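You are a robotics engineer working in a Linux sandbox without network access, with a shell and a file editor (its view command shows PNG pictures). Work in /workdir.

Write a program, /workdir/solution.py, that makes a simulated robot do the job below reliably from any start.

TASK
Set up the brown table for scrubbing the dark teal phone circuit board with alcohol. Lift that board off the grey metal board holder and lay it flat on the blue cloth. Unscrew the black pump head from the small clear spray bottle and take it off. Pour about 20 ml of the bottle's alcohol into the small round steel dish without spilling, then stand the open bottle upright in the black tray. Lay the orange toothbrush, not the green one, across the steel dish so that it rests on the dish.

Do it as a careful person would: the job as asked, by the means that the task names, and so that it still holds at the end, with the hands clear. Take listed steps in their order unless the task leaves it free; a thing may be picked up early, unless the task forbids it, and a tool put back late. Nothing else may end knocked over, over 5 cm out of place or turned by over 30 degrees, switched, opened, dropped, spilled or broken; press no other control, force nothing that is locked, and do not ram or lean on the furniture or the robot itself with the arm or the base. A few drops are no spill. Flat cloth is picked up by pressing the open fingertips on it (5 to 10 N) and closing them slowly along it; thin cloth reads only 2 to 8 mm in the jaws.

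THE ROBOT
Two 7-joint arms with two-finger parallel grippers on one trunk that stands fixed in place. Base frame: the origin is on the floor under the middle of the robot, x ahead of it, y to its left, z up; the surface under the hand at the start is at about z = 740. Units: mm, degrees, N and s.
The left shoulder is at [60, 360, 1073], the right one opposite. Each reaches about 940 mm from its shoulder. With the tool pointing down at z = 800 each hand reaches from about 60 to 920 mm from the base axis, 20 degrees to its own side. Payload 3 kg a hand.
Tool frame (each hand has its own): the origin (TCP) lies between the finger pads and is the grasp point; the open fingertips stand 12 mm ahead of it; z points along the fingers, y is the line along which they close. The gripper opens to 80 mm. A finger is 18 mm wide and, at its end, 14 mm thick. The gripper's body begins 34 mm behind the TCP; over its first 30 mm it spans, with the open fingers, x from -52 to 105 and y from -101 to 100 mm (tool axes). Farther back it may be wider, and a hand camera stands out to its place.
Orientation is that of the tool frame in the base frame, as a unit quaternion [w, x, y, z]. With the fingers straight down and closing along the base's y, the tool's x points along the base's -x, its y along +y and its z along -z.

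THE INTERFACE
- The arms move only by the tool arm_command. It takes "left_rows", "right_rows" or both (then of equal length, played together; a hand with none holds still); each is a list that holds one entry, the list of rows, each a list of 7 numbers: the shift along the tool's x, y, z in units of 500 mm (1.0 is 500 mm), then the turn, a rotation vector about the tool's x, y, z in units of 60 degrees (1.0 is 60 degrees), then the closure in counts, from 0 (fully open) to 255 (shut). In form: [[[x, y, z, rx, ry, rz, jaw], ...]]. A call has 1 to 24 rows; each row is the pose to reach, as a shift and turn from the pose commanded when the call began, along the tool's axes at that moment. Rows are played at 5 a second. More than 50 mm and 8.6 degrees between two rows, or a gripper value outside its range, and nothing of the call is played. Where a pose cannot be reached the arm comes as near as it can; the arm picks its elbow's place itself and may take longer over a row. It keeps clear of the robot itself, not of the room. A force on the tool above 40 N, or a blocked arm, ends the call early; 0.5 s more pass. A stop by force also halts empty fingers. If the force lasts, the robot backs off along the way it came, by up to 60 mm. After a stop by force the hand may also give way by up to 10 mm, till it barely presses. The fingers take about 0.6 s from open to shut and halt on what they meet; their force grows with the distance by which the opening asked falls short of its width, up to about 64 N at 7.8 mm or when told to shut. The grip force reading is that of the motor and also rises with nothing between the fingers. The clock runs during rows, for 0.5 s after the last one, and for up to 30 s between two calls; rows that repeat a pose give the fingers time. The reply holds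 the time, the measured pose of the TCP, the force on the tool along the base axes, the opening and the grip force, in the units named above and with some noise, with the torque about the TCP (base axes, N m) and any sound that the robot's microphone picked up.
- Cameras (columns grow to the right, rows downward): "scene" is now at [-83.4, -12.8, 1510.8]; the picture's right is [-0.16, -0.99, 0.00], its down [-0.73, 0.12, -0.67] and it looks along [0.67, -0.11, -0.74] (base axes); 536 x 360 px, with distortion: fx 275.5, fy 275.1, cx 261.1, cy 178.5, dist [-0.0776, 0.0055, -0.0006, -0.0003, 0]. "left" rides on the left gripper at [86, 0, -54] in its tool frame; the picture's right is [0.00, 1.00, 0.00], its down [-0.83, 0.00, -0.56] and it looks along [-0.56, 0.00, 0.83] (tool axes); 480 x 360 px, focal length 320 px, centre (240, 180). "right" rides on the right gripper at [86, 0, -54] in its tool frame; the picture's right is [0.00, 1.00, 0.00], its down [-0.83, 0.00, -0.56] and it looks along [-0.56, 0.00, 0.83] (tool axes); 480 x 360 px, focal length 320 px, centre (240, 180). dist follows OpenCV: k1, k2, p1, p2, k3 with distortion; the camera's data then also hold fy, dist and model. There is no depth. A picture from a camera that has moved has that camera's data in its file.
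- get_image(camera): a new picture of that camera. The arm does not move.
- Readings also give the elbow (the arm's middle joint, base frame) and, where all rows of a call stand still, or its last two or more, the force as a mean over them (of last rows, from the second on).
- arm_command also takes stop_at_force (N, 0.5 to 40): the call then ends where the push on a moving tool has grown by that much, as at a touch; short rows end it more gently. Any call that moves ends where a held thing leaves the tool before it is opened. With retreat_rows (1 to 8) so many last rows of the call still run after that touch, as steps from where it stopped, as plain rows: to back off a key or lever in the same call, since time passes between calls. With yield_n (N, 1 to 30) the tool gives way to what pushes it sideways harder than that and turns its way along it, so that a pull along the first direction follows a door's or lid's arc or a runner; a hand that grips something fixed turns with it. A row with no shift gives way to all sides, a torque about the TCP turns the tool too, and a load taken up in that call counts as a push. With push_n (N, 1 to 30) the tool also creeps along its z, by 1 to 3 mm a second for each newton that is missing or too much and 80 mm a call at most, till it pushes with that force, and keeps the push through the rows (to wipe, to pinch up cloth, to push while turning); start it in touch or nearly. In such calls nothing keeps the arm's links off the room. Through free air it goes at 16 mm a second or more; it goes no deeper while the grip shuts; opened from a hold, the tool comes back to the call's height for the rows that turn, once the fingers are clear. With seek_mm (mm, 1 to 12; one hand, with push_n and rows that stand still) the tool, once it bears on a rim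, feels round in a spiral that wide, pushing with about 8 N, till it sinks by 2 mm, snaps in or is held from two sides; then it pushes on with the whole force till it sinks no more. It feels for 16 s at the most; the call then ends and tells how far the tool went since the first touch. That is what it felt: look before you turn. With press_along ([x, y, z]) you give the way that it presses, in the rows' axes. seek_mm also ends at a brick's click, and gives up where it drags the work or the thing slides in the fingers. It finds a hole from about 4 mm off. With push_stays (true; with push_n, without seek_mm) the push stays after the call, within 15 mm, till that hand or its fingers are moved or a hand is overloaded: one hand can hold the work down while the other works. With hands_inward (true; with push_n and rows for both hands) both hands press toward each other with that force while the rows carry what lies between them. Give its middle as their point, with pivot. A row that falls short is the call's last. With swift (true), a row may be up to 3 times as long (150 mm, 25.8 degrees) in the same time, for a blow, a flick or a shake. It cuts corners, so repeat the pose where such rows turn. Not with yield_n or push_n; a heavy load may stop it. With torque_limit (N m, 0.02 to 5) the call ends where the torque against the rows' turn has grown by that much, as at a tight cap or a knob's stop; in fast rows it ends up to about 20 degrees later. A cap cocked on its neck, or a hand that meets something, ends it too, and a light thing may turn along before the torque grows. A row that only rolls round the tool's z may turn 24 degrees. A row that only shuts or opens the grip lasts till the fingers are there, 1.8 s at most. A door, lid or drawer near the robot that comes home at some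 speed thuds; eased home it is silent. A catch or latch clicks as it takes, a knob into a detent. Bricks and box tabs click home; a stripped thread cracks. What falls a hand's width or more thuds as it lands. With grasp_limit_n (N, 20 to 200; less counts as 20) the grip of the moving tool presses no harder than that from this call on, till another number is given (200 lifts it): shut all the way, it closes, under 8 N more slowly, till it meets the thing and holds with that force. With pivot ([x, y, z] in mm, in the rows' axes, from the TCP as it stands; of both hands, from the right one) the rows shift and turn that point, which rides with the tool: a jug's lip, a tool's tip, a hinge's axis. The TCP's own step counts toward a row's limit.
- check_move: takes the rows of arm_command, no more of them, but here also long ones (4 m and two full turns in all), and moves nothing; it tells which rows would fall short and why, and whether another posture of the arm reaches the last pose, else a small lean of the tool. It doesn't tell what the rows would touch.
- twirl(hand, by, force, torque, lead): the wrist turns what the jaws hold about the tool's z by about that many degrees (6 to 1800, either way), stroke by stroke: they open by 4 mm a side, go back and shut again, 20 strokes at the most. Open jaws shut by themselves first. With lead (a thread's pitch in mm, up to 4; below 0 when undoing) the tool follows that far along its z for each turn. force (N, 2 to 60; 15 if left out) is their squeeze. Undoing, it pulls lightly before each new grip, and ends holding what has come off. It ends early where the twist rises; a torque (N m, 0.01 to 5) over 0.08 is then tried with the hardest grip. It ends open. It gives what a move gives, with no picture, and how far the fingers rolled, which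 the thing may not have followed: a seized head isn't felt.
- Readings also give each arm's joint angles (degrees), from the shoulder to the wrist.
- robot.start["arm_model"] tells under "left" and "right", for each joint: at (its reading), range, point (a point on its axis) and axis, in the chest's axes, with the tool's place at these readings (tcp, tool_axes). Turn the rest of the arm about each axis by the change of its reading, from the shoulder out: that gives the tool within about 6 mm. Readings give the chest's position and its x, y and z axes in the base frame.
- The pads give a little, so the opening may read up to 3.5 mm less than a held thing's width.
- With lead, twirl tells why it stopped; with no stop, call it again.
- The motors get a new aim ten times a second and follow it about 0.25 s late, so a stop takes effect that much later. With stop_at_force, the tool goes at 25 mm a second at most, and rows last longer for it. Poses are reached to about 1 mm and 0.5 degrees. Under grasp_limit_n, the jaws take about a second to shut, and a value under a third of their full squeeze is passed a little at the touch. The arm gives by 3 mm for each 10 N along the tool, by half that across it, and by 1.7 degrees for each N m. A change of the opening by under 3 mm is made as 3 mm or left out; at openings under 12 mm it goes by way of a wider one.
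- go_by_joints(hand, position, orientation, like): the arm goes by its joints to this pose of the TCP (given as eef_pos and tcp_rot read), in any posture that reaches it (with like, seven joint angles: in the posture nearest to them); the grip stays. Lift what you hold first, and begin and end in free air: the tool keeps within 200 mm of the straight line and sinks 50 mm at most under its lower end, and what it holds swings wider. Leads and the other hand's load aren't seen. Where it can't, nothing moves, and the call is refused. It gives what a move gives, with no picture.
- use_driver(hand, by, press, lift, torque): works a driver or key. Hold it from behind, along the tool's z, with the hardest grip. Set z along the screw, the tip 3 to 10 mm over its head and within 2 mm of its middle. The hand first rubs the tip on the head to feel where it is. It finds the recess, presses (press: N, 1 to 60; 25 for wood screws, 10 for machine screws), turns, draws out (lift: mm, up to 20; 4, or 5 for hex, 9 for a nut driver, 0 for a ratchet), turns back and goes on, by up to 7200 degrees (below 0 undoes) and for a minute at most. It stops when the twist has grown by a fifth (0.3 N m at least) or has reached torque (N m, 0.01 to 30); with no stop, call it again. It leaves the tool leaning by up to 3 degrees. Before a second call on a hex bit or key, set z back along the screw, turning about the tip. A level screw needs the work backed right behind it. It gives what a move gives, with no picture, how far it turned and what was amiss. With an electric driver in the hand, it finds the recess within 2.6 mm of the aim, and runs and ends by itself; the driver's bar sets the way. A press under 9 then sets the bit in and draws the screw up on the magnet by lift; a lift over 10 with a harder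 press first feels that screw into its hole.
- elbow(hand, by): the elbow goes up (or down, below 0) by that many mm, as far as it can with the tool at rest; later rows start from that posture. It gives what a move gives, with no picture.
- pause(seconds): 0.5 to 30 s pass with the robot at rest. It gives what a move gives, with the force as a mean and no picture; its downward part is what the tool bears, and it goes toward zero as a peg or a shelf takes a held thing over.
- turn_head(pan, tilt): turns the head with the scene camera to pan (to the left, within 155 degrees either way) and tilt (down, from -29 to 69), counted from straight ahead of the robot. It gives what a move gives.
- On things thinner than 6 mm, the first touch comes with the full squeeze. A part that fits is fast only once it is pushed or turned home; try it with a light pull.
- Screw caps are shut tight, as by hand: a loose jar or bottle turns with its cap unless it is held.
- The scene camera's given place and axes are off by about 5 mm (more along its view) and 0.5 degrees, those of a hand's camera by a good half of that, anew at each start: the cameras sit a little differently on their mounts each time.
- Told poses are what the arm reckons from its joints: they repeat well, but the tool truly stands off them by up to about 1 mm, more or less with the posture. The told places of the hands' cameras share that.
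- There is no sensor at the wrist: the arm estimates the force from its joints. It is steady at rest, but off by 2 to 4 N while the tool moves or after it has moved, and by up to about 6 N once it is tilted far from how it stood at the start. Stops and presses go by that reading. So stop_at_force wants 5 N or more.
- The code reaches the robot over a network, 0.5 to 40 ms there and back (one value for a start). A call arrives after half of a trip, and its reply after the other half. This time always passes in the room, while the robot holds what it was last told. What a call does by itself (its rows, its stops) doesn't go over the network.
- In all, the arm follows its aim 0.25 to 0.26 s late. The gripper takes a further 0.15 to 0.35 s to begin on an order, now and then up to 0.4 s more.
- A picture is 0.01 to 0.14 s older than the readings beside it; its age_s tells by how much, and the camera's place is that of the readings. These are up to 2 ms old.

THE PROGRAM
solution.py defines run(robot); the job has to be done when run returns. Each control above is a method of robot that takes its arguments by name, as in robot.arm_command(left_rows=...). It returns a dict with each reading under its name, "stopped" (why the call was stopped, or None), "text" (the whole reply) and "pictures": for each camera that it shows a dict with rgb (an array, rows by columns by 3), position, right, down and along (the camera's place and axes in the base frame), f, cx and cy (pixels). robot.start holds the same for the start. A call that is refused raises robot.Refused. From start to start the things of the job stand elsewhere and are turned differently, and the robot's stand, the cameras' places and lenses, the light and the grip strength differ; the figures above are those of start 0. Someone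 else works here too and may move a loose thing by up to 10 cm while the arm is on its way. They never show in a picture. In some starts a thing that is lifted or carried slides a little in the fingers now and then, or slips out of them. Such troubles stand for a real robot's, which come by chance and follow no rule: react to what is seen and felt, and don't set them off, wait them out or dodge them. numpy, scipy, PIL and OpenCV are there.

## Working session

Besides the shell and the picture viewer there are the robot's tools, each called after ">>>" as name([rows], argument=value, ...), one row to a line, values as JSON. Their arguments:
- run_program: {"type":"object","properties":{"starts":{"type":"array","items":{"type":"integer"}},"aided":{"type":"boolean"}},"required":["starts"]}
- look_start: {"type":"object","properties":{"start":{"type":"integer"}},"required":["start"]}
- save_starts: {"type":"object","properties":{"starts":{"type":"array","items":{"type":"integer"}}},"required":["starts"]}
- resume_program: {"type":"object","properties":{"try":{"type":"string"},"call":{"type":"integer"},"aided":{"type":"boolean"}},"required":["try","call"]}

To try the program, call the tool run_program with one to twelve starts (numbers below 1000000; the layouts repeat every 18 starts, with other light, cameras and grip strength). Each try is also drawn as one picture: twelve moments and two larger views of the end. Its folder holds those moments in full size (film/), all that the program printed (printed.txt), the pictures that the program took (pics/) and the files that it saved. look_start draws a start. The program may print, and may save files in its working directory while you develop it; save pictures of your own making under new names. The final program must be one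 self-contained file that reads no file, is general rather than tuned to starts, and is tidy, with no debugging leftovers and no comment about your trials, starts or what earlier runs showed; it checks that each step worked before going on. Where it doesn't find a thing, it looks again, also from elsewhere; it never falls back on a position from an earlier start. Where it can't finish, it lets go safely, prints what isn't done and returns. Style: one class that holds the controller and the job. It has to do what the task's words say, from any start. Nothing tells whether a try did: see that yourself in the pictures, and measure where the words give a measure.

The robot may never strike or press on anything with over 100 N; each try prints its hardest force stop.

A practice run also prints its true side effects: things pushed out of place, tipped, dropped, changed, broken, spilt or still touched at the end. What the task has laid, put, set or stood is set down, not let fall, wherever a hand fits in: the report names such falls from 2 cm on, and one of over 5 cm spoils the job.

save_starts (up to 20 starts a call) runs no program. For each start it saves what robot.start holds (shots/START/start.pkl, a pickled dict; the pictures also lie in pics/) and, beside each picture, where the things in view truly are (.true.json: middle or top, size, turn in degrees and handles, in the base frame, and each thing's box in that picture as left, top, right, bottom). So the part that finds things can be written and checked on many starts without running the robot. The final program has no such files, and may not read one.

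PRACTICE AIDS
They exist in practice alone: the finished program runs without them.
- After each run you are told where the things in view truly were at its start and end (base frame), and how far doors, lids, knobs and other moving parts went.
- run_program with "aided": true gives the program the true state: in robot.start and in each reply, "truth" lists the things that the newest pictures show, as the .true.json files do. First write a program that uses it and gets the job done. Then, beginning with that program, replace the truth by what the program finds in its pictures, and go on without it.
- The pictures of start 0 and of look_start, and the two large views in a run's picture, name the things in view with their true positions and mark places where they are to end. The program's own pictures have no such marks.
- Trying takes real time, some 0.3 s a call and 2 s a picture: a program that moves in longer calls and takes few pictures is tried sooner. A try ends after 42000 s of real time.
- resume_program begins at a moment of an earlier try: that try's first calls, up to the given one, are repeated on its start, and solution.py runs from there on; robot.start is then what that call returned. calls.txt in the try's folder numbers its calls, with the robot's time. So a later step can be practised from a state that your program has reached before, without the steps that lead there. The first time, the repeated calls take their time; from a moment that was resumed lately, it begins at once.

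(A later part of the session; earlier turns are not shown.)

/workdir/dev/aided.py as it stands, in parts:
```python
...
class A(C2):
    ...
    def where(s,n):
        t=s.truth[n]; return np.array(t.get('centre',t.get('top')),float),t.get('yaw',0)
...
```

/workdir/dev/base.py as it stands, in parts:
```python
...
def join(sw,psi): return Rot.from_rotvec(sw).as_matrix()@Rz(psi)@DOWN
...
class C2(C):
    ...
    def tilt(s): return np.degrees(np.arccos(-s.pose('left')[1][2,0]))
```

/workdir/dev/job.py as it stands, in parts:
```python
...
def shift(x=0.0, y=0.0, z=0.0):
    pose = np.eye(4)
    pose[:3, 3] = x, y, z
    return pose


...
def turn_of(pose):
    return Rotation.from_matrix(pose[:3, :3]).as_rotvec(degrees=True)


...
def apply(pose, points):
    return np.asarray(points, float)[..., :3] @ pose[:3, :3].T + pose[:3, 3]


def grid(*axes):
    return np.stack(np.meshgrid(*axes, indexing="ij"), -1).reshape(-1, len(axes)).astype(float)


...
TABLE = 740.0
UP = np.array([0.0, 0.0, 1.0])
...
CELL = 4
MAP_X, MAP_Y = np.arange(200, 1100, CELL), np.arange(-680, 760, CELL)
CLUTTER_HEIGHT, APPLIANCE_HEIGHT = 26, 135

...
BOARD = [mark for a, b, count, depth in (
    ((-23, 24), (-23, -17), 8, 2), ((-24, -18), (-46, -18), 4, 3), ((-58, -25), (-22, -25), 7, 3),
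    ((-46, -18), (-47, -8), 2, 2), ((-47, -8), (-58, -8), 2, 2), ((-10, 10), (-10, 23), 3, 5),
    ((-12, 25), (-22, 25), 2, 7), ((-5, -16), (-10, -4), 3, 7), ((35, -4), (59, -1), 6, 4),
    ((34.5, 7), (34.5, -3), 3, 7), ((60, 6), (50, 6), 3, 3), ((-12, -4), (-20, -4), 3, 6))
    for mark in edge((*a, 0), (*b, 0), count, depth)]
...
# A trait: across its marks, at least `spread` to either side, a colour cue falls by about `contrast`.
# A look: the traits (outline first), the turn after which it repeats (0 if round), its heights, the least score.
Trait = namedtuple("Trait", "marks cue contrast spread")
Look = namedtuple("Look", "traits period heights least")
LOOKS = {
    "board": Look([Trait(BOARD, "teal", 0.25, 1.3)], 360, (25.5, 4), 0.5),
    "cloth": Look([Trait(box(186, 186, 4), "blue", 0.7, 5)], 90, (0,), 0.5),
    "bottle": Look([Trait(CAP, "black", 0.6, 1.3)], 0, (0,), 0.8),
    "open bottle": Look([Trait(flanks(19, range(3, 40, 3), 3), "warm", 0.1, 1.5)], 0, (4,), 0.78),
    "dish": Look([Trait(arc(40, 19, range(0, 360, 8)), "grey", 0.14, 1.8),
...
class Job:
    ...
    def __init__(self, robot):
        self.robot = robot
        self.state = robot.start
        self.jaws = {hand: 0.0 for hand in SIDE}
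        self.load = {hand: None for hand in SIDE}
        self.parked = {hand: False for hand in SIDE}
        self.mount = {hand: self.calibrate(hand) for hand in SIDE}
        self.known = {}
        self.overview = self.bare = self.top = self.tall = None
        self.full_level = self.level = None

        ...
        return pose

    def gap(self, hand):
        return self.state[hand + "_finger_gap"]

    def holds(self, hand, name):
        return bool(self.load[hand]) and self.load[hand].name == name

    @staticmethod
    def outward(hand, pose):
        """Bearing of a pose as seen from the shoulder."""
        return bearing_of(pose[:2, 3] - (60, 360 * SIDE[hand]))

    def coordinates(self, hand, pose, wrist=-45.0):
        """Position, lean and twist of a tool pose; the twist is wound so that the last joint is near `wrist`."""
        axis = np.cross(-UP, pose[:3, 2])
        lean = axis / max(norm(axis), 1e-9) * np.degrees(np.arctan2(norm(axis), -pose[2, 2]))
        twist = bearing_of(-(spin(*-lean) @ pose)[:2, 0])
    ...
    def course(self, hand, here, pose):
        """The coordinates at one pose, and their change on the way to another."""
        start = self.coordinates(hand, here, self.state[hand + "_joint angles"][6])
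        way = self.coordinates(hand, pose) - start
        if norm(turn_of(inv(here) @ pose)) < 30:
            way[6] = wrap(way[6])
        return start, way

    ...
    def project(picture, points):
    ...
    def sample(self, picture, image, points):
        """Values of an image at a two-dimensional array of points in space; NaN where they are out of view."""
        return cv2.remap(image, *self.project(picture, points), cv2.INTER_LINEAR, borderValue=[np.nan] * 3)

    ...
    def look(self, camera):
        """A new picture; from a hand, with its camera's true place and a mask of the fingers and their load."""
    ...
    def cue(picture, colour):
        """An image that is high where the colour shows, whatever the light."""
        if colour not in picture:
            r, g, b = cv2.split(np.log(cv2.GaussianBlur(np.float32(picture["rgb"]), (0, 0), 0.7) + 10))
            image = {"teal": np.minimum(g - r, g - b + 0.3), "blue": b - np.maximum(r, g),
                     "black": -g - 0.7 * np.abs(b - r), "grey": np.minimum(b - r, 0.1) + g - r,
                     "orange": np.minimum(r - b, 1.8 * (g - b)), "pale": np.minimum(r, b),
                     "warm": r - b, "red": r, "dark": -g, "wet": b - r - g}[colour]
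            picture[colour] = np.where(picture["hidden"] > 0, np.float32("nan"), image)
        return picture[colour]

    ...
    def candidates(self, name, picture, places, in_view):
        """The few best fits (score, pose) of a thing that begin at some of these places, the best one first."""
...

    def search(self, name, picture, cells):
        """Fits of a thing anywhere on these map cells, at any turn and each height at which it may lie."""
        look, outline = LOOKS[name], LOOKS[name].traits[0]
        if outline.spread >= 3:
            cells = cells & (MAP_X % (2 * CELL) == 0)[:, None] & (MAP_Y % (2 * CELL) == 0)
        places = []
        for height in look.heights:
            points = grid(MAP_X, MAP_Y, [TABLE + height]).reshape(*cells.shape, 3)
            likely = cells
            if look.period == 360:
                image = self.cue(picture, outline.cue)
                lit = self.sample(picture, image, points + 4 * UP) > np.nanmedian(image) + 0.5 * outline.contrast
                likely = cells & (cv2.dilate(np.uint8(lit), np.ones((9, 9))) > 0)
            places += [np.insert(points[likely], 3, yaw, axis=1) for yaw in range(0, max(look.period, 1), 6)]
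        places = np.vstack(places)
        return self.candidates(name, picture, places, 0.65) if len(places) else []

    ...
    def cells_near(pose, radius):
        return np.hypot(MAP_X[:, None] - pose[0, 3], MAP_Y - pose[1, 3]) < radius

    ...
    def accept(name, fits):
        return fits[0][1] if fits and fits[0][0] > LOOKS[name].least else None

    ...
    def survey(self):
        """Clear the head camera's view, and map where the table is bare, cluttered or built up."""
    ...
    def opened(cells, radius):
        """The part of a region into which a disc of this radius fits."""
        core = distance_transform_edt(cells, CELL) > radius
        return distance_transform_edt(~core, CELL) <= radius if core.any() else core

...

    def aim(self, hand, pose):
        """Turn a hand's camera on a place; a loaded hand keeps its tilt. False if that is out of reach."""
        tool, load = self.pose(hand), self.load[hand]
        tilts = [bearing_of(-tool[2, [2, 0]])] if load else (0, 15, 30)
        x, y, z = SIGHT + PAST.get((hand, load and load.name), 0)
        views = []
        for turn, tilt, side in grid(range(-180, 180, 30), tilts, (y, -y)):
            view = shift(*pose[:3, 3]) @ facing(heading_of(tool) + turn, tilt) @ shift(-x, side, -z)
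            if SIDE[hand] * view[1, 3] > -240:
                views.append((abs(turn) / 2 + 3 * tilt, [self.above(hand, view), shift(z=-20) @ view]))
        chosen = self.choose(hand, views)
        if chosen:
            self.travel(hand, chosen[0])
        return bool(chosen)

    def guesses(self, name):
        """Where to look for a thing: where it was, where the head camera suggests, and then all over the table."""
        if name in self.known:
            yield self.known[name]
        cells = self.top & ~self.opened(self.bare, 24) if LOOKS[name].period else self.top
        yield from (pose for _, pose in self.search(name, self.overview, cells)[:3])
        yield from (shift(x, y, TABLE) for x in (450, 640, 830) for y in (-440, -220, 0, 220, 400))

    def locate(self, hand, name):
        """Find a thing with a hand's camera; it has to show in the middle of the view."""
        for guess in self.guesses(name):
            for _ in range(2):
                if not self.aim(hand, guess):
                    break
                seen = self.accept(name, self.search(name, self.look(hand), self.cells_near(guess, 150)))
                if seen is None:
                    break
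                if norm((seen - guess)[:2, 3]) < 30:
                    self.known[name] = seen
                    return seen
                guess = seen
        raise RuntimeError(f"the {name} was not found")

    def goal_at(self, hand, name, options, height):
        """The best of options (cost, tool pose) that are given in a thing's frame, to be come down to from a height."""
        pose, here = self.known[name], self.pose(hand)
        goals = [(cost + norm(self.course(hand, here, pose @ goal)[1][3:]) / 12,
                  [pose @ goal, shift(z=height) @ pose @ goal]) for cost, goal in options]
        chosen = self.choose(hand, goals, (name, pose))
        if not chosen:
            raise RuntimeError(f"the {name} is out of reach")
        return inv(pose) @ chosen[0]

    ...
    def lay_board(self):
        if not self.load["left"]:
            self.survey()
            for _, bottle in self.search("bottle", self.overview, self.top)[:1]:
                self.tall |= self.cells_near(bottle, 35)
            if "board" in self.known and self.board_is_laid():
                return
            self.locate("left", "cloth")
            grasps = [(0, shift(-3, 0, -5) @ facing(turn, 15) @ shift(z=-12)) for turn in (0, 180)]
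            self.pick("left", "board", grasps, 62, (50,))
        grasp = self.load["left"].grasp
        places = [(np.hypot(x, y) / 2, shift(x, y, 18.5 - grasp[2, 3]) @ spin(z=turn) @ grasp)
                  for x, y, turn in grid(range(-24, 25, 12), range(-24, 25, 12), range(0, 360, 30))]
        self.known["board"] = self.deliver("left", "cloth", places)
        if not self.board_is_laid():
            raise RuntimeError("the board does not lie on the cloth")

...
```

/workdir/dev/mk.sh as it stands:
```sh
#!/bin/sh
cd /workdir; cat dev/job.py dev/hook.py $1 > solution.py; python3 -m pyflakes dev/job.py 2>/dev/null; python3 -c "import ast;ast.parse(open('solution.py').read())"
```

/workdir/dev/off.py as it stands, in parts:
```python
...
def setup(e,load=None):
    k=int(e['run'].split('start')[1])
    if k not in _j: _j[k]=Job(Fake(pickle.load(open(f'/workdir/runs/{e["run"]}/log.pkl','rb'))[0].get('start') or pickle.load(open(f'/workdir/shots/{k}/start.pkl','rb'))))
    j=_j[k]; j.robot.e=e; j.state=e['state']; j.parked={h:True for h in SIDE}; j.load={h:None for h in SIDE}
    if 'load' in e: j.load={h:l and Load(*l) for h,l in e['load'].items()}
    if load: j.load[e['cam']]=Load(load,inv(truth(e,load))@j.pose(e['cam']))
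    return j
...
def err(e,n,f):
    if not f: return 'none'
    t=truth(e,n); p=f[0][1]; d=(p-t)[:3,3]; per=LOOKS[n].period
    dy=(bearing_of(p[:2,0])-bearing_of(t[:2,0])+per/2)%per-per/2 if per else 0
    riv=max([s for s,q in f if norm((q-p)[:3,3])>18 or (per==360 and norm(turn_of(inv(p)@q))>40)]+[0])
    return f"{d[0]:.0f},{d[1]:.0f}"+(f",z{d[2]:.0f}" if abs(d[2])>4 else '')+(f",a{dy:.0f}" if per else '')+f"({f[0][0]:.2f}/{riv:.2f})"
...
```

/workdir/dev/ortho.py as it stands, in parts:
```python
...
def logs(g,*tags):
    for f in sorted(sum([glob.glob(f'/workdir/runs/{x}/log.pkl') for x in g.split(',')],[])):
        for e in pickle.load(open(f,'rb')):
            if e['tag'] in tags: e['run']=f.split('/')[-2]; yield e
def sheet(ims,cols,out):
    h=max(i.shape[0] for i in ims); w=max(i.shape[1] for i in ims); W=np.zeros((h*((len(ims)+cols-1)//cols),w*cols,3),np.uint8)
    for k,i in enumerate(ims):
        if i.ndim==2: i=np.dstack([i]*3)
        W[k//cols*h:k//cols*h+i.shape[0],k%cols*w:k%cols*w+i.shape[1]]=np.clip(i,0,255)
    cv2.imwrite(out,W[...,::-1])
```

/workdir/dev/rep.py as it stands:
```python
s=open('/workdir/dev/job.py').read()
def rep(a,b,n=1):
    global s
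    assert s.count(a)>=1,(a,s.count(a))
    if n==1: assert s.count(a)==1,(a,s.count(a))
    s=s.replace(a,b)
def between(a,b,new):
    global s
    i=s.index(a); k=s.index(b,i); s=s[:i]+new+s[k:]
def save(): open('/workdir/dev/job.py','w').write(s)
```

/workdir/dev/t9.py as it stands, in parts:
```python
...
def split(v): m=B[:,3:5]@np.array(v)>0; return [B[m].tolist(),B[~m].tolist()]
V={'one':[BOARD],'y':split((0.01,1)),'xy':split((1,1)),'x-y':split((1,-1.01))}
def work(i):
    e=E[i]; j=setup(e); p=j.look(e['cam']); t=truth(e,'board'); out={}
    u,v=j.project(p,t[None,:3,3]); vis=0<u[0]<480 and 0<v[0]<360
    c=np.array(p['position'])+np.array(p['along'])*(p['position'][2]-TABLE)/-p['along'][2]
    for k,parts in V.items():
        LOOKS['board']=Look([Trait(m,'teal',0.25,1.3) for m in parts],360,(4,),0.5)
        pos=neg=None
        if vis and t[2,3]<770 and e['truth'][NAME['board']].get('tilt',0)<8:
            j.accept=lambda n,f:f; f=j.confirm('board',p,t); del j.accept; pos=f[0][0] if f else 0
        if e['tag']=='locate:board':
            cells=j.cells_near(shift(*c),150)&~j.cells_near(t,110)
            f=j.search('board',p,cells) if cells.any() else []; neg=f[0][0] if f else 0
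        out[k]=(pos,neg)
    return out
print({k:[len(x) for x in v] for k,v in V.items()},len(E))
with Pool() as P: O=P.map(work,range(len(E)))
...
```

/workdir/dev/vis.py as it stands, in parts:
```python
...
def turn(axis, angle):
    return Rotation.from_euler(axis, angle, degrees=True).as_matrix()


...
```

```bash
cd /workdir; cat > /tmp/v.py <<'EOF'
exec(open('/workdir/dev/off.py').read())
L=pickle.load(open('runs/033_start3/log.pkl','rb'))
ims=[]
for k in (7,14,2):
    e=L[k]; e['run']='033_start3'; j=setup(e); p=j.look('left')
    f=j.search('board',p,j.cells_near(shift(890,350) if k!=2 else shift(600,300),150))
    im=p['rgb'].copy(); u,v=j.project(p,apply(f[0][1],np.array(BOARD)))
    for a,b in zip(u,v): cv2.circle(im,(int(a),int(b)),1,(255,0,0),-1)
    ims+=[im]
for k in (7,14,2):
    e=L[k]; j=setup(e); p=j.look('left'); ims.append(np.nan_to_num(j.cue(p,'teal'))*200+100)
sheet(ims,3,'/tmp/a.png')
EOF
python3 /tmp/v.py
```

```text
(no output)
```

View /tmp/a.png

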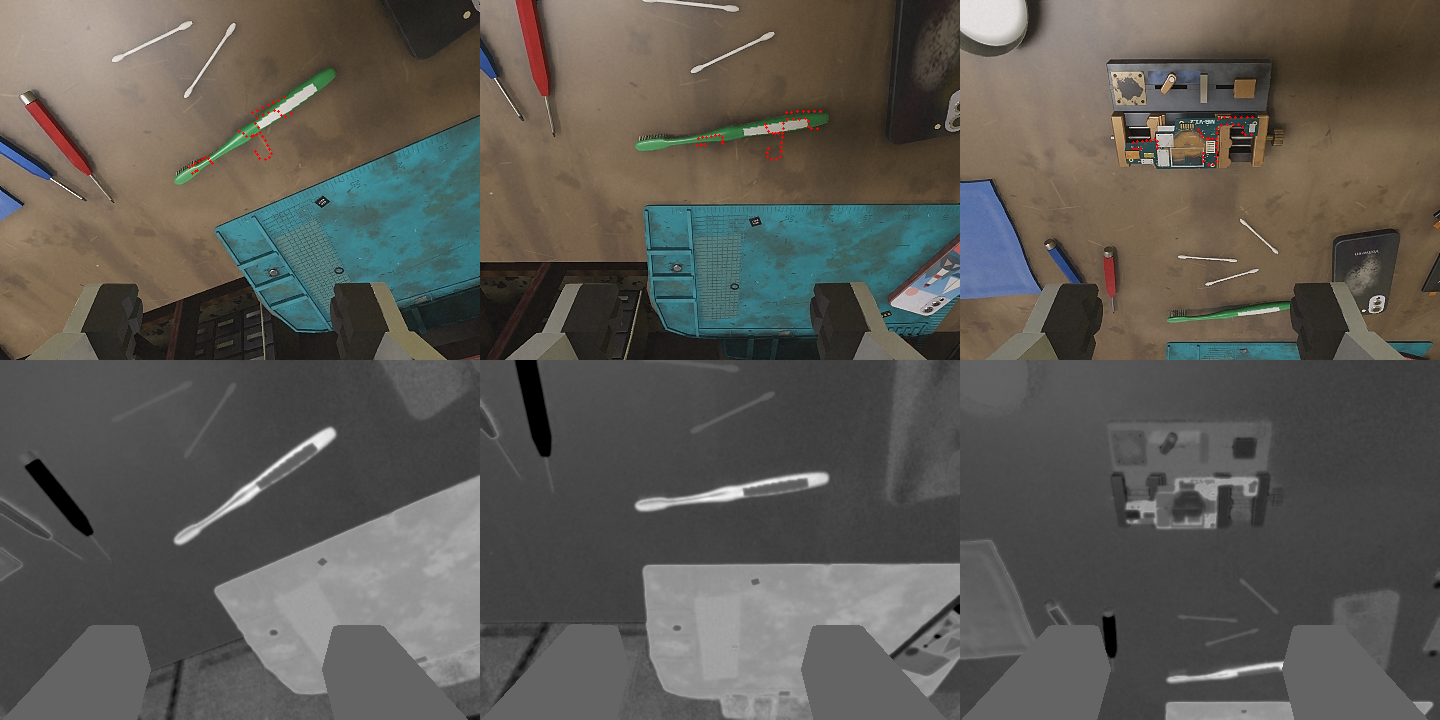

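```bash
cd /workdir; python3 - <<'EOF'
t=open('dev/t9.py').read()
t=t.replace("V={'one':[BOARD],'y':split((0.01,1)),'xy':split((1,1)),'x-y':split((1,-1.01))}",
"""V={'a':lambda r,g,b:np.minimum(g-r,g-b+.3)-3*np.maximum(g-b-.35,0),
'b':lambda r,g,b:g-r-2*np.abs(g-b-.05).clip(.2),
'c':lambda r,g,b:np.minimum(np.minimum(g-r,g-b+.3),3*b-2*g-r+.5),
'd':lambda r,g,b:np.minimum(g-r,g-b+.3)-2*np.maximum(g-b-.25,0)}""")
t=t.replace("LOOKS['board']=Look([Trait(m,'teal',0.25,1.3) for m in parts],360,(4,),0.5)",
"LOOKS['board']=Look([Trait(BOARD,'teal',0.25,1.3)],360,(4,),0.5); p['teal']=np.where(p['hidden']>0,np.float32('nan'),parts(*cv2.split(np.log(cv2.GaussianBlur(np.float32(p['rgb']),(0,0),.7)+10)))).astype(np.float32)")
t=t.replace("print({k:[len(x) for x in v] for k,v in V.items()},len(E))","")
open('dev/t9.py','w').write(t)
EOF
python3 dev/t9.py
```

```text
a locate:board pos [(0.26, '33s3'), (0.34, '33s3'), (0.35, '33s3'), (0.48, '31s13'), (0.49, '31s13'), (0.6, '31s13'), (0.61, '31s13'), (0.7, '30s5'), (0.71, '29s5'), (0.71, '33s13'), (0.72, '29s8'), (0.73, '28s0')]
a approach:board pos [(0.51, '31s13'), (0.55, '31s13'), (0.56, '31s13'), (0.56, '31s13'), (0.66, '32s0'), (0.66, '32s7'), (0.68, '32s0'), (0.69, '28s0'), (0.69, '31s0'), (0.69, '31s0'), (0.69, '32s3'), (0.71, '33s0')]
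a neg [0.47, 0.46, 0.46, 0.45, 0.45, 0.45, 0.45, 0.44, 0.44, 0.44, 0.44, 0.43, 0.42, 0.41, 0.41, 0.4, 0.4, 0.4, 0.4, 0.4, 0.39, 0.39, 0.36, 0.36]
b locate:board pos [(0.26, '33s3'), (0.35, '33s3'), (0.35, '33s3'), (0.59, '31s13'), (0.6, '31s13'), (0.69, '31s13'), (0.7, '31s13'), (0.76, '30s5'), (0.77, '29s5'), (0.79, '33s13'), (0.8, '28s0'), (0.81, '29s0')]
b approach:board pos [(0.65, '31s13'), (0.66, '32s0'), (0.66, '32s7'), (0.67, '31s13'), (0.69, '31s0'), (0.69, '32s0'), (0.7, '28s0'), (0.7, '31s0'), (0.7, '31s13'), (0.71, '31s13'), (0.72, '33s0'), (0.73, '29s0')]
b neg [0.44, 0.44, 0.43, 0.43, 0.43, 0.42, 0.42, 0.42, 0.41, 0.41, 0.41, 0.41, 0.4, 0.4, 0.4, 0.39, 0.39, 0.39, 0.38, 0.38, 0.38, 0.38, 0.37, 0.37]
c locate:board pos [(0.27, '33s3'), (0.35, '33s3'), (0.36, '33s3'), (0.48, '31s13'), (0.49, '31s13'), (0.6, '31s13'), (0.61, '31s13'), (0.7, '30s5'), (0.71, '29s5'), (0.71, '33s13'), (0.72, '29s8'), (0.73, '28s0')]
c approach:board pos [(0.52, '31s13'), (0.56, '31s13'), (0.57, '31s13'), (0.58, '31s13'), (0.65, '32s0'), (0.7, '32s3'), (0.71, '32s0'), (0.72, '28s0'), (0.72, '32s7'), (0.73, '31s0'), (0.73, '31s0'), (0.74, '33s0')]
c neg [0.51, 0.51, 0.49, 0.48, 0.47, 0.47, 0.47, 0.47, 0.46, 0.44, 0.44, 0.44, 0.44, 0.43, 0.43, 0.43, 0.43, 0.43, 0.43, 0.43, 0.43, 0.43, 0.43, 0.42]
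d locate:board pos [(0.26, '33s3'), (0.35, '33s3'), (0.35, '33s3'), (0.48, '31s13'), (0.49, '31s13'), (0.61, '31s13'), (0.61, '31s13'), (0.7, '30s5'), (0.71, '29s5'), (0.71, '33s13'), (0.72, '29s8'), (0.73, '28s0')]
d approach:board pos [(0.51, '31s13'), (0.55, '31s13'), (0.56, '31s13'), (0.56, '31s13'), (0.66, '32s0'), (0.66, '32s7'), (0.69, '31s0'), (0.69, '32s0'), (0.69, '32s3'), (0.7, '28s0'), (0.7, '31s0'), (0.72, '33s0')]
d neg [0.44, 0.43, 0.42, 0.42, 0.42, 0.42, 0.41, 0.41, 0.41, 0.4, 0.4, 0.39, 0.38, 0.38, 0.37, 0.37, 0.36, 0.36, 0.36, 0.36, 0.35, 0.35, 0.34, 0.34]
```

```bash
cd /workdir; cat > /tmp/e.py <<'EOF'
exec(open('/workdir/dev/rep.py').read())
rep('if norm(turn_of(inv(here) @ pose)) < 30:','if norm(way[:3]) < 100 and norm(turn_of(inv(here) @ pose)) < 30:')
rep('"teal": np.minimum(g - r, g - b + 0.3)','"teal": g - r - 2 * np.abs(g - b - 0.05).clip(0.2)')
rep('its heights, the least score','its height, the least score')
rep('"traits period heights least"','"traits period height least"')
rep('360, (25.5, 4), 0.5)','360, 4, 0.53)')
rep('(0,), 0.','0, 0.',0); rep('(4,), 0.78','4, 0.78')
rep('CLUTTER_HEIGHT, APPLIANCE_HEIGHT = 26, 135','HOLDER_HEIGHT, CLUTTER_HEIGHT, APPLIANCE_HEIGHT = 25.5, 26, 135')
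between('    def search(self','    @staticmethod\n    def cells_near','''    def search(self, name, picture, cells):
        """Fits of a thing anywhere on these map cells, at any turn."""
        look, outline = LOOKS[name], LOOKS[name].traits[0]
        points = grid(MAP_X, MAP_Y, [TABLE + look.height]).reshape(*cells.shape, 3)
        if name == "board":
            points[self.holder, 2] = TABLE + HOLDER_HEIGHT
        if outline.spread >= 3:
            cells = cells & (MAP_X % (2 * CELL) == 0)[:, None] & (MAP_Y % (2 * CELL) == 0)
        if look.period == 360:
            image = self.cue(picture, outline.cue)
            lit = self.sample(picture, image, points + 4 * UP) > np.nanmedian(image) + 0.5 * outline.contrast
            cells = cells & (cv2.dilate(np.uint8(lit), np.ones((9, 9))) > 0)
        places = np.vstack([np.insert(points[cells], 3, yaw, axis=1) for yaw in range(0, max(look.period, 1), 6)])
        return self.candidates(name, picture, places, 0.65) if len(places) else []

''')
rep('''        self.overview = self.bare''','''        self.holder = np.ones((len(MAP_X), len(MAP_Y)), bool)  # where the board, if it is there, lies on its holder
        self.overview = self.bare''')
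rep('''grasps, 62, (50,))
''','''grasps, 62, (50,))
            self.holder &= self.cells_near(self.known["board"], 30)
''')
rep('''    def aim(self, hand, pose):
        """Turn a hand's camera on a place; a loaded hand keeps its tilt. False if that is out of reach."""''',
'''    def aim(self, hand, pose, veer):
        """Point a hand's camera at a place, turning by about `veer`; a load keeps its tilt. False if out of reach."""''')
rep('views.append((abs(turn) / 2 + 3 * tilt,','views.append((abs(abs(turn) - veer) / 2 + 3 * tilt,')
between('    def locate(self','    def goal_at','''    def locate(self, hand, name):
        """Find a thing in the middle of a hand camera's view. Glare can hide it, so each place gets two sides."""
        for guess in self.guesses(name):
            veer = 0
            for _ in range(4):
                if not self.aim(hand, guess, veer):
                    break
                seen = self.accept(name, self.search(name, self.look(hand), self.cells_near(guess, 150)))
                if seen is None and veer:
                    break
                if seen is not None and norm((seen - guess)[:2, 3]) < 30:
                    self.known[name] = seen
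                    return seen
                guess, veer = (guess, 90) if seen is None else (seen, 0)
        raise RuntimeError(f"the {name} was not found")

''')
save()
EOF
python3 /tmp/e.py; dev/mk.sh; awk 'length>120' dev/job.py; grep -n "Look(" -A1 dev/job.py
cat > /tmp/t.py <<'EOF'
exec(open('/workdir/dev/off.py').read())
out=[]
for k in range(38):
    st=pickle.load(open(f'shots/{k}/start.pkl','rb'))
EOF
cat > dev/t10.py <<'EOF'
exec(open('/workdir/dev/off.py').read())
out=[];seen=set()
for e in logs('028*,029*,030*,033*','survey:'):
    if e['run'] in seen: continue
    seen.add(e['run']); j=setup(e); j.overview=None; j.survey()
    cells = j.top & ~j.opened(j.bare, 24)
    out.append(e['run'][9:]+':'+' '.join(err(e,n,j.search(n,j.overview,cells)) for n in ('board',)))
print(' | '.join(out))
EOF
python3 dev/t10.py
```

```text
115:    "board": Look([Trait(BOARD, "teal", 0.25, 1.3)], 360, 4, 0.53),
116:    "cloth": Look([Trait(box(186, 186, 4), "blue", 0.7, 5)], 90, 0, 0.5),
117:    "bottle": Look([Trait(CAP, "black", 0.6, 1.3)], 0, 0, 0.8),
118:    "open bottle": Look([Trait(flanks(19, range(3, 40, 3), 3), "warm", 0.1, 1.5)], 0, 4, 0.78),
119:    "dish": Look([Trait(arc(40, 19, range(0, 360, 8)), "grey", 0.14, 1.8),
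120-                  Trait(arc(31, 8, range(0, 360, 20), 20), "pale", 0.3, 20)], 0, 0, 0.6),
121:    "tray": Look([Trait(box(150, 190, 10), "black", 0.5, 3)], 180, 0, 0.56),
122:    "brush": Look([Trait(BRUSH_BESIDE_LABEL, "orange", 0.4, 2.5), Trait(BRUSH, "red", 0.3, 2.5)], 360, 0, 0.6),
123-}
0:-2,-16,a-4(0.73/0.59) | 1:-5,-2,a-5(0.55/0.43) | 15:-3,3,a-2(0.62/0.47) | 17:-11,-5,a-3(0.65/0.53) | 2:13,7,a-4(0.53/0.41) | 9:-9,-11,a-3(0.60/0.50) | 0:-1,-16,a-4(0.72/0.58) | 3:-7,-2,a-3(0.59/0.50) | 4:-12,7,a-1(0.61/0.49) | 5:-5,2,a-3(0.70/0.57) | 6:5,-13,a-3(0.67/0.52) | 8:-9,12,a-1(0.73/0.55) | 10:-1,-9,a-1(0.69/0.48) | 11:2,-13,a-1(0.69/0.52) | 21:9,-5,a-4(0.57/0.47) | 30:-3,2,a-3(0.64/0.55) | 5:-5,2,a-3(0.70/0.57) | 6:6,-12,a-3(0.68/0.55) | 0:-1,-16,a-4(0.71/0.58) | 12:-18,-15,a-4(0.50/0.47) | 13:1,-2,a-3(0.63/0.55) | 14:1,9,a-2(0.57/0.45) | 3:-8,-2,a-2(0.61/0.49) | 7:-11,-7,a-4(0.78/0.63)
```

```bash
cd /workdir; cat > dev/marg.py <<'EOF'
import numpy as np,re,glob,sys
sc={}
for f in sorted(sum([glob.glob(f'/workdir/runs/{g}/trace.txt') for g in sys.argv[1].split(',')],[])):
    tag=None
    for l in open(f):
        m=re.search(r'look \d+ (\w+) (\S+)',l)
        if m: tag=m.group(1)[0]+' '+m.group(2).split(':')[0]
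        m=re.search(r'\]   ([a-z ]+) #\d+ (ok|REJ) (none|[\d.]+)',l)
        if m: sc.setdefault((m.group(1),tag,m.group(2)),[]).append(0 if m.group(3)=='none' else float(m.group(3)))
for k,v in sorted(sc.items()): print(k,len(v),sorted(v)[:7] if k[2]=='ok' else sorted(v)[::-1][:7])
EOF
python3 dev/marg.py '029*,030*,033*'
```

```text
('board', 'l approach', 'REJ') 1 [0.16]
('board', 'l approach', 'ok') 17 [0.71, 0.72, 0.77, 0.77, 0.77, 0.77, 0.78]
('board', 'l locate', 'REJ') 3 [0.35, 0.34, 0.26]
('board', 'l locate', 'ok') 47 [0.5, 0.52, 0.52, 0.52, 0.53, 0.53, 0.53]
('bottle', 'r approach', 'ok') 34 [0.82, 0.85, 0.86, 0.86, 0.86, 0.86, 0.88]
('bottle', 'r locate', 'ok') 17 [0.86, 0.89, 0.92, 0.94, 0.94, 0.95, 0.95]
('bottle', 'r unscrew', 'REJ') 2 [0.3, 0.26]
('brush', 'r approach', 'REJ') 1 [0.08]
('brush', 'r approach', 'ok') 31 [0.82, 0.85, 0.9, 0.91, 0.92, 0.93, 0.94]
('brush', 'r locate', 'ok') 31 [0.62, 0.68, 0.7, 0.7, 0.73, 0.76, 0.76]
('cloth', 'l approach', 'ok') 12 [0.7, 0.72, 0.75, 0.75, 0.76, 0.76, 0.77]
('cloth', 'l deliver', 'ok') 5 [0.62, 0.62, 0.63, 0.72, 0.84]
('cloth', 'l locate', 'ok') 45 [0.8, 0.81, 0.82, 0.83, 0.84, 0.85, 0.85]
('dish', 'l locate', 'ok') 16 [0.92, 0.92, 0.93, 0.93, 0.93, 0.95, 0.96]
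('dish', 'l tip_bottle', 'ok') 16 [0.83, 0.84, 0.92, 0.95, 0.95, 0.95, 0.96]
('dish', 'r locate', 'ok') 15 [0.78, 0.83, 0.83, 0.86, 0.88, 0.88, 0.89]
('dish', 's has_moved', 'ok') 20 [0.63, 0.65, 0.76, 0.86, 0.95, 0.95, 0.95]
('open bottle', 'r stand_bottle', 'REJ') 2 [0.7, 0.68]
('open bottle', 'r stand_bottle', 'ok') 15 [0.81, 0.83, 0.83, 0.88, 0.9, 0.93, 0.94]
('tray', 'r approach', 'ok') 10 [0.71, 0.91, 0.95, 0.98, 0.98, 0.98, 0.98]
('tray', 'r deliver', 'ok') 5 [0.91, 0.93, 0.96, 0.99, 0.99]
('tray', 'r locate', 'ok') 23 [0.63, 0.63, 0.64, 0.64, 0.64, 0.64, 0.64]
```

>>> run_program(starts=[3,14,16,22,25], aided=true)

```text
start 3: the program ran to its end; ended at 413 s after 252 calls; force stops 0; side effects: none; picture: runs/034_start3/film.png
truly, at the start (base frame, mm): phone mainboard middle [602.0, 300.0, 766.0], turned -90.0 degrees; microfibre cloth middle [753.0, -2.0, 743.0], its own corners [[655.0, 91.0, 743.0], [659.0, -95.0, 743.0], [845.0, -92.0, 743.0], [841.0, 93.0, 743.0]], 100% lying open; small spray bottle middle [581.0, -50.0, 792.0], turned -90.0 degrees; steel parts dish middle [489.0, 145.0, 749.0], turned 89.0 degrees; black board tray top [949.0, -224.0, 744.0], turned 64.0 degrees; toothbrush middle [471.0, -257.0, 748.0], turned -110.0 degrees; spray button middle [581.0, -50.0, 865.0], slid to -0.0 (shut 0.0, open 4.0); spray pump head middle [581.0, -50.0, 800.0], turned -90.0 degrees; chip clamp lever middle [550.0, 283.0, 757.0], turned to 0.0 degrees (shut 0.0, open 80.0); right holder jaw middle [602.0, 271.0, 757.0], slid to 0.0 (shut -4.0, open 16.0); circuit board holder middle [582.0, 300.0, 752.0], turned -90.0 degrees; left holder jaw middle [602.0, 329.0, 757.0], slid to 0.0 (shut -4.0, open 16.0);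 chip clamp slider middle [554.0, 345.0, 757.0], slid to 0.0 (shut 0.0, open 20.0); holder screw knob middle [602.0, 343.0, 751.0], turned to 0.0 degrees (shut -480.0, open 1920.0); flat precision screwdriver middle [806.0, 144.0, 746.0], turned 14.0 degrees; cross precision screwdriver middle [821.0, 190.0, 746.0], turned -6.0 degrees
truly, at the end (base frame, mm): phone mainboard middle [755.0, -5.0, 747.0], turned -59.0 degrees; microfibre cloth middle [753.0, -2.0, 743.0], its own corners [[655.0, 91.0, 743.0], [659.0, -95.0, 743.0], [845.0, -92.0, 743.0], [841.0, 93.0, 743.0]], 100% lying open; small spray bottle middle [911.0, -226.0, 796.0], turned -133.0 degrees; steel parts dish middle [489.0, 144.0, 749.0], turned 88.0 degrees; toothbrush middle [494.0, 131.0, 761.0], turned -76.0 degrees; holder screw knob middle [606.0, 342.0, 751.0], turned to 0.0 degrees (shut -480.0, open 1920.0); left holder jaw middle [606.0, 329.0, 757.0], slid to 0.0 (shut -4.0, open 16.0); circuit board holder middle [585.0, 300.0, 752.0], turned -90.0 degrees
truly, parts that move: spray button slides from 0 (shut) to 4 (open) mm: -0 at the start, -0 to -0 on the way, -0 at the end; chip clamp lever turns from 0 (shut) to 80 (open) degrees: 0 at the start, 0 to 0 on the way, 0 at the end; right holder jaw slides from -4 (shut) to 16 (open) mm: 0 at the start, 0 to 0 on the way, 0 at the end; left holder jaw slides from -4 (shut) to 16 (open) mm: 0 at the start, 0 to 0 on the way, 0 at the end; chip clamp slider slides from 0 (shut) to 20 (open) mm: 0 at the start, 0 to 0 on the way, 0 at the end; holder screw knob turns from -480 (shut) to 1920 (open) degrees: 0 at the start, 0 to 0 on the way, 0 at the end; cleaner lid turns from 0 (shut) to 105 (open) degrees: -0 at the start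, -0 to -0 on the way, -0 at the end; stencil tin lid turns from 0 (shut) to 110 (open) degrees: -0 at the start, -0 to -0 on the way, -0 at the end
[33] STOP stopped in row 6 (left hand): the held thing left the tool; the commanded pose is now the measured one
Trouble: the board slipped out of the left hand.
[43] MOVED board [63, -111, -24]
[78] inhand board left off [2, -1, -2] tilt 0
About 20 ml are poured.
[341]   brush #36 ok 0.99 at [ 472 -251  740] err [1, 6, 0]
[348] STOP stopped in row 2 (right hand): the held thing left the tool; the commanded pose is now the measured one
Trouble: the brush slipped out of the right hand.
[365] MOVED brush [5, 14, 0]
[396] inhand brush right off [5, 1, -1] tilt 6
Done.
# t 412.6 levels 53.75 33.875 tips [91.1] least {'clot': 0.72, 'boar': 0.72, 'tray': 0.73, 'bott': 0.88, 'dish': 0.88, 'open': 0.99, 'brus': 0.85}

start 14: the program ran to its end; ended at 322 s after 184 calls; force stops 0; side effects: none; picture: runs/034_start14/film.png
truly, at the start (base frame, mm): phone mainboard middle [571.0, 300.0, 766.0], turned -90.0 degrees; microfibre cloth middle [753.0, 48.0, 743.0], its own corners [[655.0, 141.0, 743.0], [659.0, -45.0, 743.0], [845.0, -42.0, 743.0], [841.0, 144.0, 743.0]], 100% lying open; small spray bottle middle [550.0, -50.0, 792.0], turned -90.0 degrees; steel parts dish middle [401.0, 268.0, 749.0], turned -106.0 degrees; black board tray top [858.0, -182.0, 744.0], turned 22.0 degrees; toothbrush middle [661.0, -272.0, 748.0], turned -106.0 degrees; spray button middle [550.0, -50.0, 865.0], slid to -0.0 (shut 0.0, open 4.0); spray pump head middle [550.0, -50.0, 800.0], turned -90.0 degrees; right holder jaw middle [571.0, 271.0, 757.0], slid to 0.0 (shut -4.0, open 16.0); left holder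 jaw middle [571.0, 329.0, 757.0], slid to 0.0 (shut -4.0, open 16.0); circuit board holder middle [551.0, 300.0, 752.0], turned -90.0 degrees; holder screw knob middle [571.0, 343.0, 751.0], turned to 0.0 degrees (shut -480.0, open 1920.0); cleaner lid middle [809.0, -440.0, 856.0], turned to -0.0 degrees (shut 0.0, open 105.0); board tray middle [858.0, -182.0, 747.0], turned 22.0 degrees; flat precision screwdriver middle [806.0, 194.0, 746.0], turned 14.0 degrees; cross precision screwdriver middle [821.0, 240.0, 746.0], turned -6.0 degrees
truly, at the end (base frame, mm): phone mainboard middle [756.0, 49.0, 747.0], turned -60.0 degrees; microfibre cloth middle [754.0, 50.0, 743.0], its own corners [[659.0, 140.0, 743.0], [659.0, -42.0, 743.0], [843.0, -40.0, 743.0], [844.0, 145.0, 743.0]], 100% lying open; small spray bottle middle [860.0, -180.0, 796.0], turned -85.0 degrees; steel parts dish middle [401.0, 268.0, 749.0], turned -106.0 degrees; black board tray top [858.0, -182.0, 744.0], turned 22.0 degrees; toothbrush middle [403.0, 242.0, 761.0], turned -91.0 degrees; holder screw knob middle [571.0, 343.0, 751.0], turned to -0.0 degrees (shut -480.0, open 1920.0); left holder jaw middle [571.0, 329.0, 757.0], slid to -0.0 (shut -4.0, open 16.0); circuit board holder middle [551.0, 300.0, 752.0], turned -90.0 degrees; right holder jaw middle [571.0, 271.0, 757.0], slid to -0.0 (shut -4.0, open 16.0)
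truly, parts that move: spray button slides from 0 (shut) to 4 (open) mm: -0 at the start, -0 to -0 on the way, -0 at the end; right holder jaw slides from -4 (shut) to 16 (open) mm: 0 at the start, 0 to 0 on the way, -0 at the end; left holder jaw slides from -4 (shut) to 16 (open) mm: 0 at the start, 0 to 0 on the way, -0 at the end; holder screw knob turns from -480 (shut) to 1920 (open) degrees: 0 at the start, 0 to 0 on the way, -0 at the end; cleaner lid turns from 0 (shut) to 105 (open) degrees: -0 at the start, -0 to -0 on the way, -0 at the end; chip clamp lever turns from 0 (shut) to 80 (open) degrees: 0 at the start, 0 to 0 on the way, 0 at the end; chip clamp slider slides from 0 (shut) to 20 (open) mm: 0 at the start, 0 to 0 on the way, 0 at the end; cleaner start button slides from 0 (shut) to 2 (open) mm: -0 at the start, -0 to -0 on the way, -0 at the end
[35] inhand board left off [-2, -1, -3] tilt 5
About 21 ml are poured.
[291]   brush #29 ok 0.98 at [ 662 -265  740] err [1, 6, 0]
[304] inhand brush right off [6, 2, -1] tilt 6
Done.
# t 321.9 levels 55.625 34.5 tips [90.7] least {'clot': 0.62, 'boar': 0.81, 'tray': 0.96, 'bott': 0.82, 'dish': 0.64, 'open': 0.99, 'brus': 0.85}

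start 16: the program ran to its end; ended at 328 s after 193 calls; force stops 0; side effects: none; picture: runs/034_start16/film.png
truly, at the start (base frame, mm): phone mainboard middle [583.0, 250.0, 766.0], turned -90.0 degrees; microfibre cloth middle [803.0, -52.0, 743.0], its own corners [[705.0, 41.0, 743.0], [709.0, -145.0, 743.0], [895.0, -142.0, 743.0], [891.0, 43.0, 743.0]], 100% lying open; small spray bottle middle [562.0, -100.0, 792.0], turned -90.0 degrees; steel parts dish middle [543.0, 105.0, 749.0], turned 89.0 degrees; black board tray top [790.0, -279.0, 744.0], turned 29.0 degrees; toothbrush middle [541.0, -410.0, 748.0], turned 70.0 degrees; spray button middle [562.0, -100.0, 865.0], slid to -0.0 (shut 0.0, open 4.0); spray pump head middle [562.0, -100.0, 800.0], turned -90.0 degrees; right holder jaw middle [583.0, 221.0, 757.0], slid to 0.0 (shut -4.0, open 16.0); chip clamp lever middle [531.0, 233.0, 757.0], turned to 0.0 degrees (shut 0.0, open 80.0); circuit board holder middle [563.0, 250.0, 752.0], turned -90.0 degrees; left holder jaw middle [583.0, 279.0, 757.0], slid to 0.0 (shut -4.0, open 16.0); chip clamp slider middle [535.0, 295.0, 757.0], slid to 0.0 (shut 0.0, open 20.0); holder screw knob middle [583.0, 293.0, 751.0], turned to 0.0 degrees (shut -480.0, open 1920.0); flat precision screwdriver middle [856.0, 94.0, 746.0], turned 14.0 degrees; cross precision screwdriver middle [871.0, 140.0, 746.0], turned -6.0 degrees
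truly, at the end (base frame, mm): phone mainboard middle [793.0, -41.0, 747.0], turned -59.0 degrees; microfibre cloth middle [803.0, -52.0, 743.0], its own corners [[705.0, 41.0, 743.0], [709.0, -145.0, 743.0], [895.0, -142.0, 743.0], [891.0, 43.0, 743.0]], 100% lying open; small spray bottle middle [791.0, -280.0, 796.0], turned -106.0 degrees; steel parts dish middle [543.0, 105.0, 749.0], turned 89.0 degrees; black board tray top [790.0, -279.0, 744.0], turned 29.0 degrees; toothbrush middle [555.0, 104.0, 761.0], turned -15.0 degrees; chip clamp slider middle [535.0, 295.0, 757.0], slid to 0.0 (shut 0.0, open 20.0); holder screw knob middle [583.0, 293.0, 751.0], turned to 0.0 degrees (shut -480.0, open 1920.0); left holder jaw middle [583.0, 279.0, 757.0], slid to 0.0 (shut -4.0, open 16.0)
truly, parts that move: spray button slides from 0 (shut) to 4 (open) mm: -0 at the start, -0 to -0 on the way, -0 at the end; right holder jaw slides from -4 (shut) to 16 (open) mm: 0 at the start, 0 to 0 on the way, 0 at the end; chip clamp lever turns from 0 (shut) to 80 (open) degrees: 0 at the start, 0 to 0 on the way, 0 at the end; left holder jaw slides from -4 (shut) to 16 (open) mm: 0 at the start, 0 to 0 on the way, 0 at the end; chip clamp slider slides from 0 (shut) to 20 (open) mm: 0 at the start, 0 to 0 on the way, 0 at the end; holder screw knob turns from -480 (shut) to 1920 (open) degrees: 0 at the start, 0 to 0 on the way, 0 at the end; cleaner lid turns from 0 (shut) to 105 (open) degrees: -0 at the start, -0 to -0 on the way, -0 at the end; cleaner start button slides from 0 (shut) to 2 (open) mm: -0 at the start, -0 to -0 on the way, -0 at the end
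[173] STOP stopped in row 11 (right hand): the held thing left the tool; the commanded pose is now the measured one
Trouble: the pump head slipped out of the right hand.
[191]   bottle #17 REJ 0.24 at [560 -24 849] err [0, 6, 2]
About 20 ml are poured.
[296]   brush #30 ok 0.98 at [ 543 -404  740] err [2, 5, 0]
Done.
# t 327.8 levels 52.125 31.875 tips [92.1] least {'clot': 0.68, 'boar': 0.83, 'tray': 0.91, 'bott': 0.85, 'dish': 0.68, 'open': 0.99, 'brus': 0.89}

start 22: the program ran to its end; ended at 419 s after 263 calls; force stops 0; side effects: spilled 20 ml or g; something was spilt; picture: runs/034_start22/film.png
truly, at the start (base frame, mm): phone mainboard middle [636.0, 250.0, 766.0], turned -90.0 degrees; microfibre cloth middle [803.0, -52.0, 743.0], its own corners [[705.0, 41.0, 743.0], [709.0, -145.0, 743.0], [895.0, -142.0, 743.0], [891.0, 43.0, 743.0]], 100% lying open; small spray bottle middle [615.0, -100.0, 792.0], turned -90.0 degrees; steel parts dish middle [486.0, -112.0, 749.0], turned 62.0 degrees; black board tray top [892.0, -281.0, 744.0], turned 29.0 degrees; toothbrush middle [607.0, -413.0, 748.0], turned -156.0 degrees; spray button middle [615.0, -100.0, 865.0], slid to -0.0 (shut 0.0, open 4.0); spray pump head middle [615.0, -100.0, 800.0], turned -90.0 degrees; chip clamp lever middle [584.0, 233.0, 757.0], turned to 0.0 degrees (shut 0.0, open 80.0); right holder jaw middle [636.0, 221.0, 757.0], slid to 0.0 (shut -4.0, open 16.0); circuit board holder middle [616.0, 250.0, 752.0], turned -90.0 degrees; cleaner lid middle [859.0, -540.0, 856.0], turned to -0.0 degrees (shut 0.0, open 105.0); chip clamp slider middle [588.0, 295.0, 757.0], slid to 0.0 (shut 0.0, open 20.0); left holder jaw middle [636.0, 279.0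, 757.0], slid to 0.0 (shut -4.0, open 16.0); holder screw knob middle [636.0, 293.0, 751.0], turned to 0.0 degrees (shut -480.0, open 1920.0); cleaner start button middle [792.0, -601.0, 780.0], slid to -0.0 (shut 0.0, open 2.0)
truly, at the end (base frame, mm): phone mainboard middle [791.0, -39.0, 747.0], turned -58.0 degrees; microfibre cloth middle [804.0, -50.0, 743.0], its own corners [[708.0, 41.0, 743.0], [709.0, -142.0, 743.0], [894.0, -140.0, 743.0], [894.0, 45.0, 743.0]], 100% lying open; small spray bottle middle [893.0, -282.0, 796.0], turned -105.0 degrees; steel parts dish middle [479.0, -116.0, 749.0], turned 62.0 degrees; black board tray top [892.0, -281.0, 744.0], turned 29.0 degrees; toothbrush middle [474.0, -126.0, 765.0], turned -107.0 degrees; spray pump head middle [384.0, -243.0, 753.0], turned -93.0 degrees; spray button middle [449.0, -247.0, 753.0], slid to -0.0 (shut 0.0, open 4.0)
truly, parts that move: spray button slides from 0 (shut) to 4 (open) mm: -0 at the start, -0 to -0 on the way, -0 at the end; chip clamp lever turns from 0 (shut) to 80 (open) degrees: 0 at the start, 0 to 0 on the way, 0 at the end; right holder jaw slides from -4 (shut) to 16 (open) mm: 0 at the start, 0 to 0 on the way, -0 at the end; cleaner lid turns from 0 (shut) to 105 (open) degrees: -0 at the start, -0 to -0 on the way, -0 at the end; chip clamp slider slides from 0 (shut) to 20 (open) mm: 0 at the start, 0 to 0 on the way, 0 at the end; left holder jaw slides from -4 (shut) to 16 (open) mm: 0 at the start, 0 to 0 on the way, 0 at the end; holder screw knob turns from -480 (shut) to 1920 (open) degrees: 0 at the start, 0 to 0 on the way, 0 at the end; cleaner start button slides from 0 (shut) to 2 (open) mm: -0 at the start, -0 to -0 on the way, -0 at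 the end
[184] STOP stopped in row 7 (right hand): the held thing left the tool; the commanded pose is now the measured one
Trouble: the pump head slipped out of the right hand.
[203]   bottle #17 REJ 0.23 at [575 -28 849] err [16, 3, 2]
[236] inhand bottle left off [1, 1, -5] tilt 0
[237]   slide 38.0 -> 42.5 true 43.6
About 21 ml are poured.
[304]   brush #32 ok 0.95 at [ 612 -410  740] err [5, 3, 0]
[314] STOP stopped in row 11 (right hand): the held thing left the tool; the commanded pose is now the measured one
Trouble: the brush slipped out of the right hand.
[331] MOVED brush [-78, 239, -1]
[334]   brush #34 REJ none
[340]   brush #35 REJ none
[358] MOVED dish [-1, 1, 4]
Trouble: the right hand missed the brush.
[375] MOVED dish [-5, -2, -4]
[380]   dish #45 REJ 0.60 at [ 495 -106  740] err [16, 6, 0]
Done.
# t 418.8 levels 44.375 23.125 tips [95.1] least {'clot': 0.59, 'boar': 0.8, 'tray': 0.94, 'bott': 0.97, 'dish': 0.7, 'open': 0.99, 'brus': 0.73}

start 25: the program ran to its end; ended at 315 s after 185 calls; force stops 0; side effects: none; picture: runs/034_start25/film.png
truly, at the start (base frame, mm): phone mainboard middle [525.0, 300.0, 766.0], turned -90.0 degrees; microfibre cloth middle [753.0, -2.0, 743.0], its own corners [[655.0, 91.0, 743.0], [659.0, -95.0, 743.0], [845.0, -92.0, 743.0], [841.0, 93.0, 743.0]], 100% lying open; small spray bottle middle [504.0, -50.0, 792.0], turned -90.0 degrees; steel parts dish middle [640.0, 247.0, 749.0], turned 52.0 degrees; black board tray top [757.0, -193.0, 744.0], turned -90.0 degrees; toothbrush middle [595.0, -5.0, 748.0], turned 70.0 degrees; left holder jaw middle [525.0, 329.0, 757.0], slid to 0.0 (shut -4.0, open 16.0); holder screw knob middle [525.0, 343.0, 751.0], turned to 0.0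 degrees (shut -480.0, open 1920.0); right holder jaw middle [525.0, 271.0, 757.0], slid to 0.0 (shut -4.0, open 16.0); circuit board holder middle [505.0, 300.0, 752.0], turned -90.0 degrees; spray pump head middle [504.0, -50.0, 800.0], turned -90.0 degrees; cotton swab middle [738.0, 379.0, 742.0], turned -138.0 degrees; board tray middle [757.0, -193.0, 747.0], turned -90.0 degrees; cotton swab middle [776.0, 318.0, 742.0], turned -96.0 degrees; cleaner lid middle [809.0, -490.0, 856.0], turned to -0.0 degrees (shut 0.0, open 105.0); cotton swab middle [812.0, 350.0, 742.0], turned -66.0 degrees
truly, at the end (base frame, mm): phone mainboard middle [755.0, -3.0, 747.0], turned -59.0 degrees; microfibre cloth middle [753.0, -2.0, 743.0], its own corners [[655.0, 91.0, 743.0], [659.0, -95.0, 743.0], [845.0, -92.0, 743.0], [841.0, 93.0, 743.0]], 100% lying open; small spray bottle middle [759.0, -192.0, 796.0], turned -75.0 degrees; steel parts dish middle [641.0, 249.0, 749.0], turned 54.0 degrees; black board tray top [757.0, -193.0, 744.0], turned -90.0 degrees; toothbrush middle [645.0, 252.0, 761.0], turned 76.0 degrees; holder screw knob middle [525.0, 343.0, 751.0], turned to -0.0 degrees (shut -480.0, open 1920.0); left holder jaw middle [525.0, 329.0, 757.0], slid to -0.0 (shut -4.0, open 16.0); circuit board holder middle [505.0, 300.0, 752.0], turned -90.0 degrees; right holder jaw middle [525.0, 271.0, 757.0], slid to -0.0 (shut -4.0, open 16.0)
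truly, parts that move: left holder jaw slides from -4 (shut) to 16 (open) mm: 0 at the start, 0 to 0 on the way, -0 at the end; holder screw knob turns from -480 (shut) to 1920 (open) degrees: 0 at the start, 0 to 0 on the way, -0 at the end; right holder jaw slides from -4 (shut) to 16 (open) mm: 0 at the start, 0 to 0 on the way, -0 at the end; cleaner lid turns from 0 (shut) to 105 (open) degrees: -0 at the start, -0 to -0 on the way, -0 at the end; chip clamp lever turns from 0 (shut) to 80 (open) degrees: 0 at the start, 0 to 0 on the way, 0 at the end; chip clamp slider slides from 0 (shut) to 20 (open) mm: 0 at the start, 0 to 0 on the way, 0 at the end; spray button slides from 0 (shut) to 4 (open) mm: -0 at the start, -0 to -0 on the way, -0 at the end
About 20 ml are poured.
[284]   brush #28 ok 0.93 at [597   3 740] err [2, 9, 0]
[286]   brush #29 ok 0.75 at [598   3 740] err [3, 8, 0]
[297] inhand brush right off [-8, 1, 0] tilt 7
Done.
# t 315.1 levels 47.0 27.125 tips [94.1] least {'clot': 0.63, 'boar': 0.81, 'tray': 0.87, 'bott': 0.83, 'dish': 0.73, 'open': 0.98, 'brus': 0.75}
```

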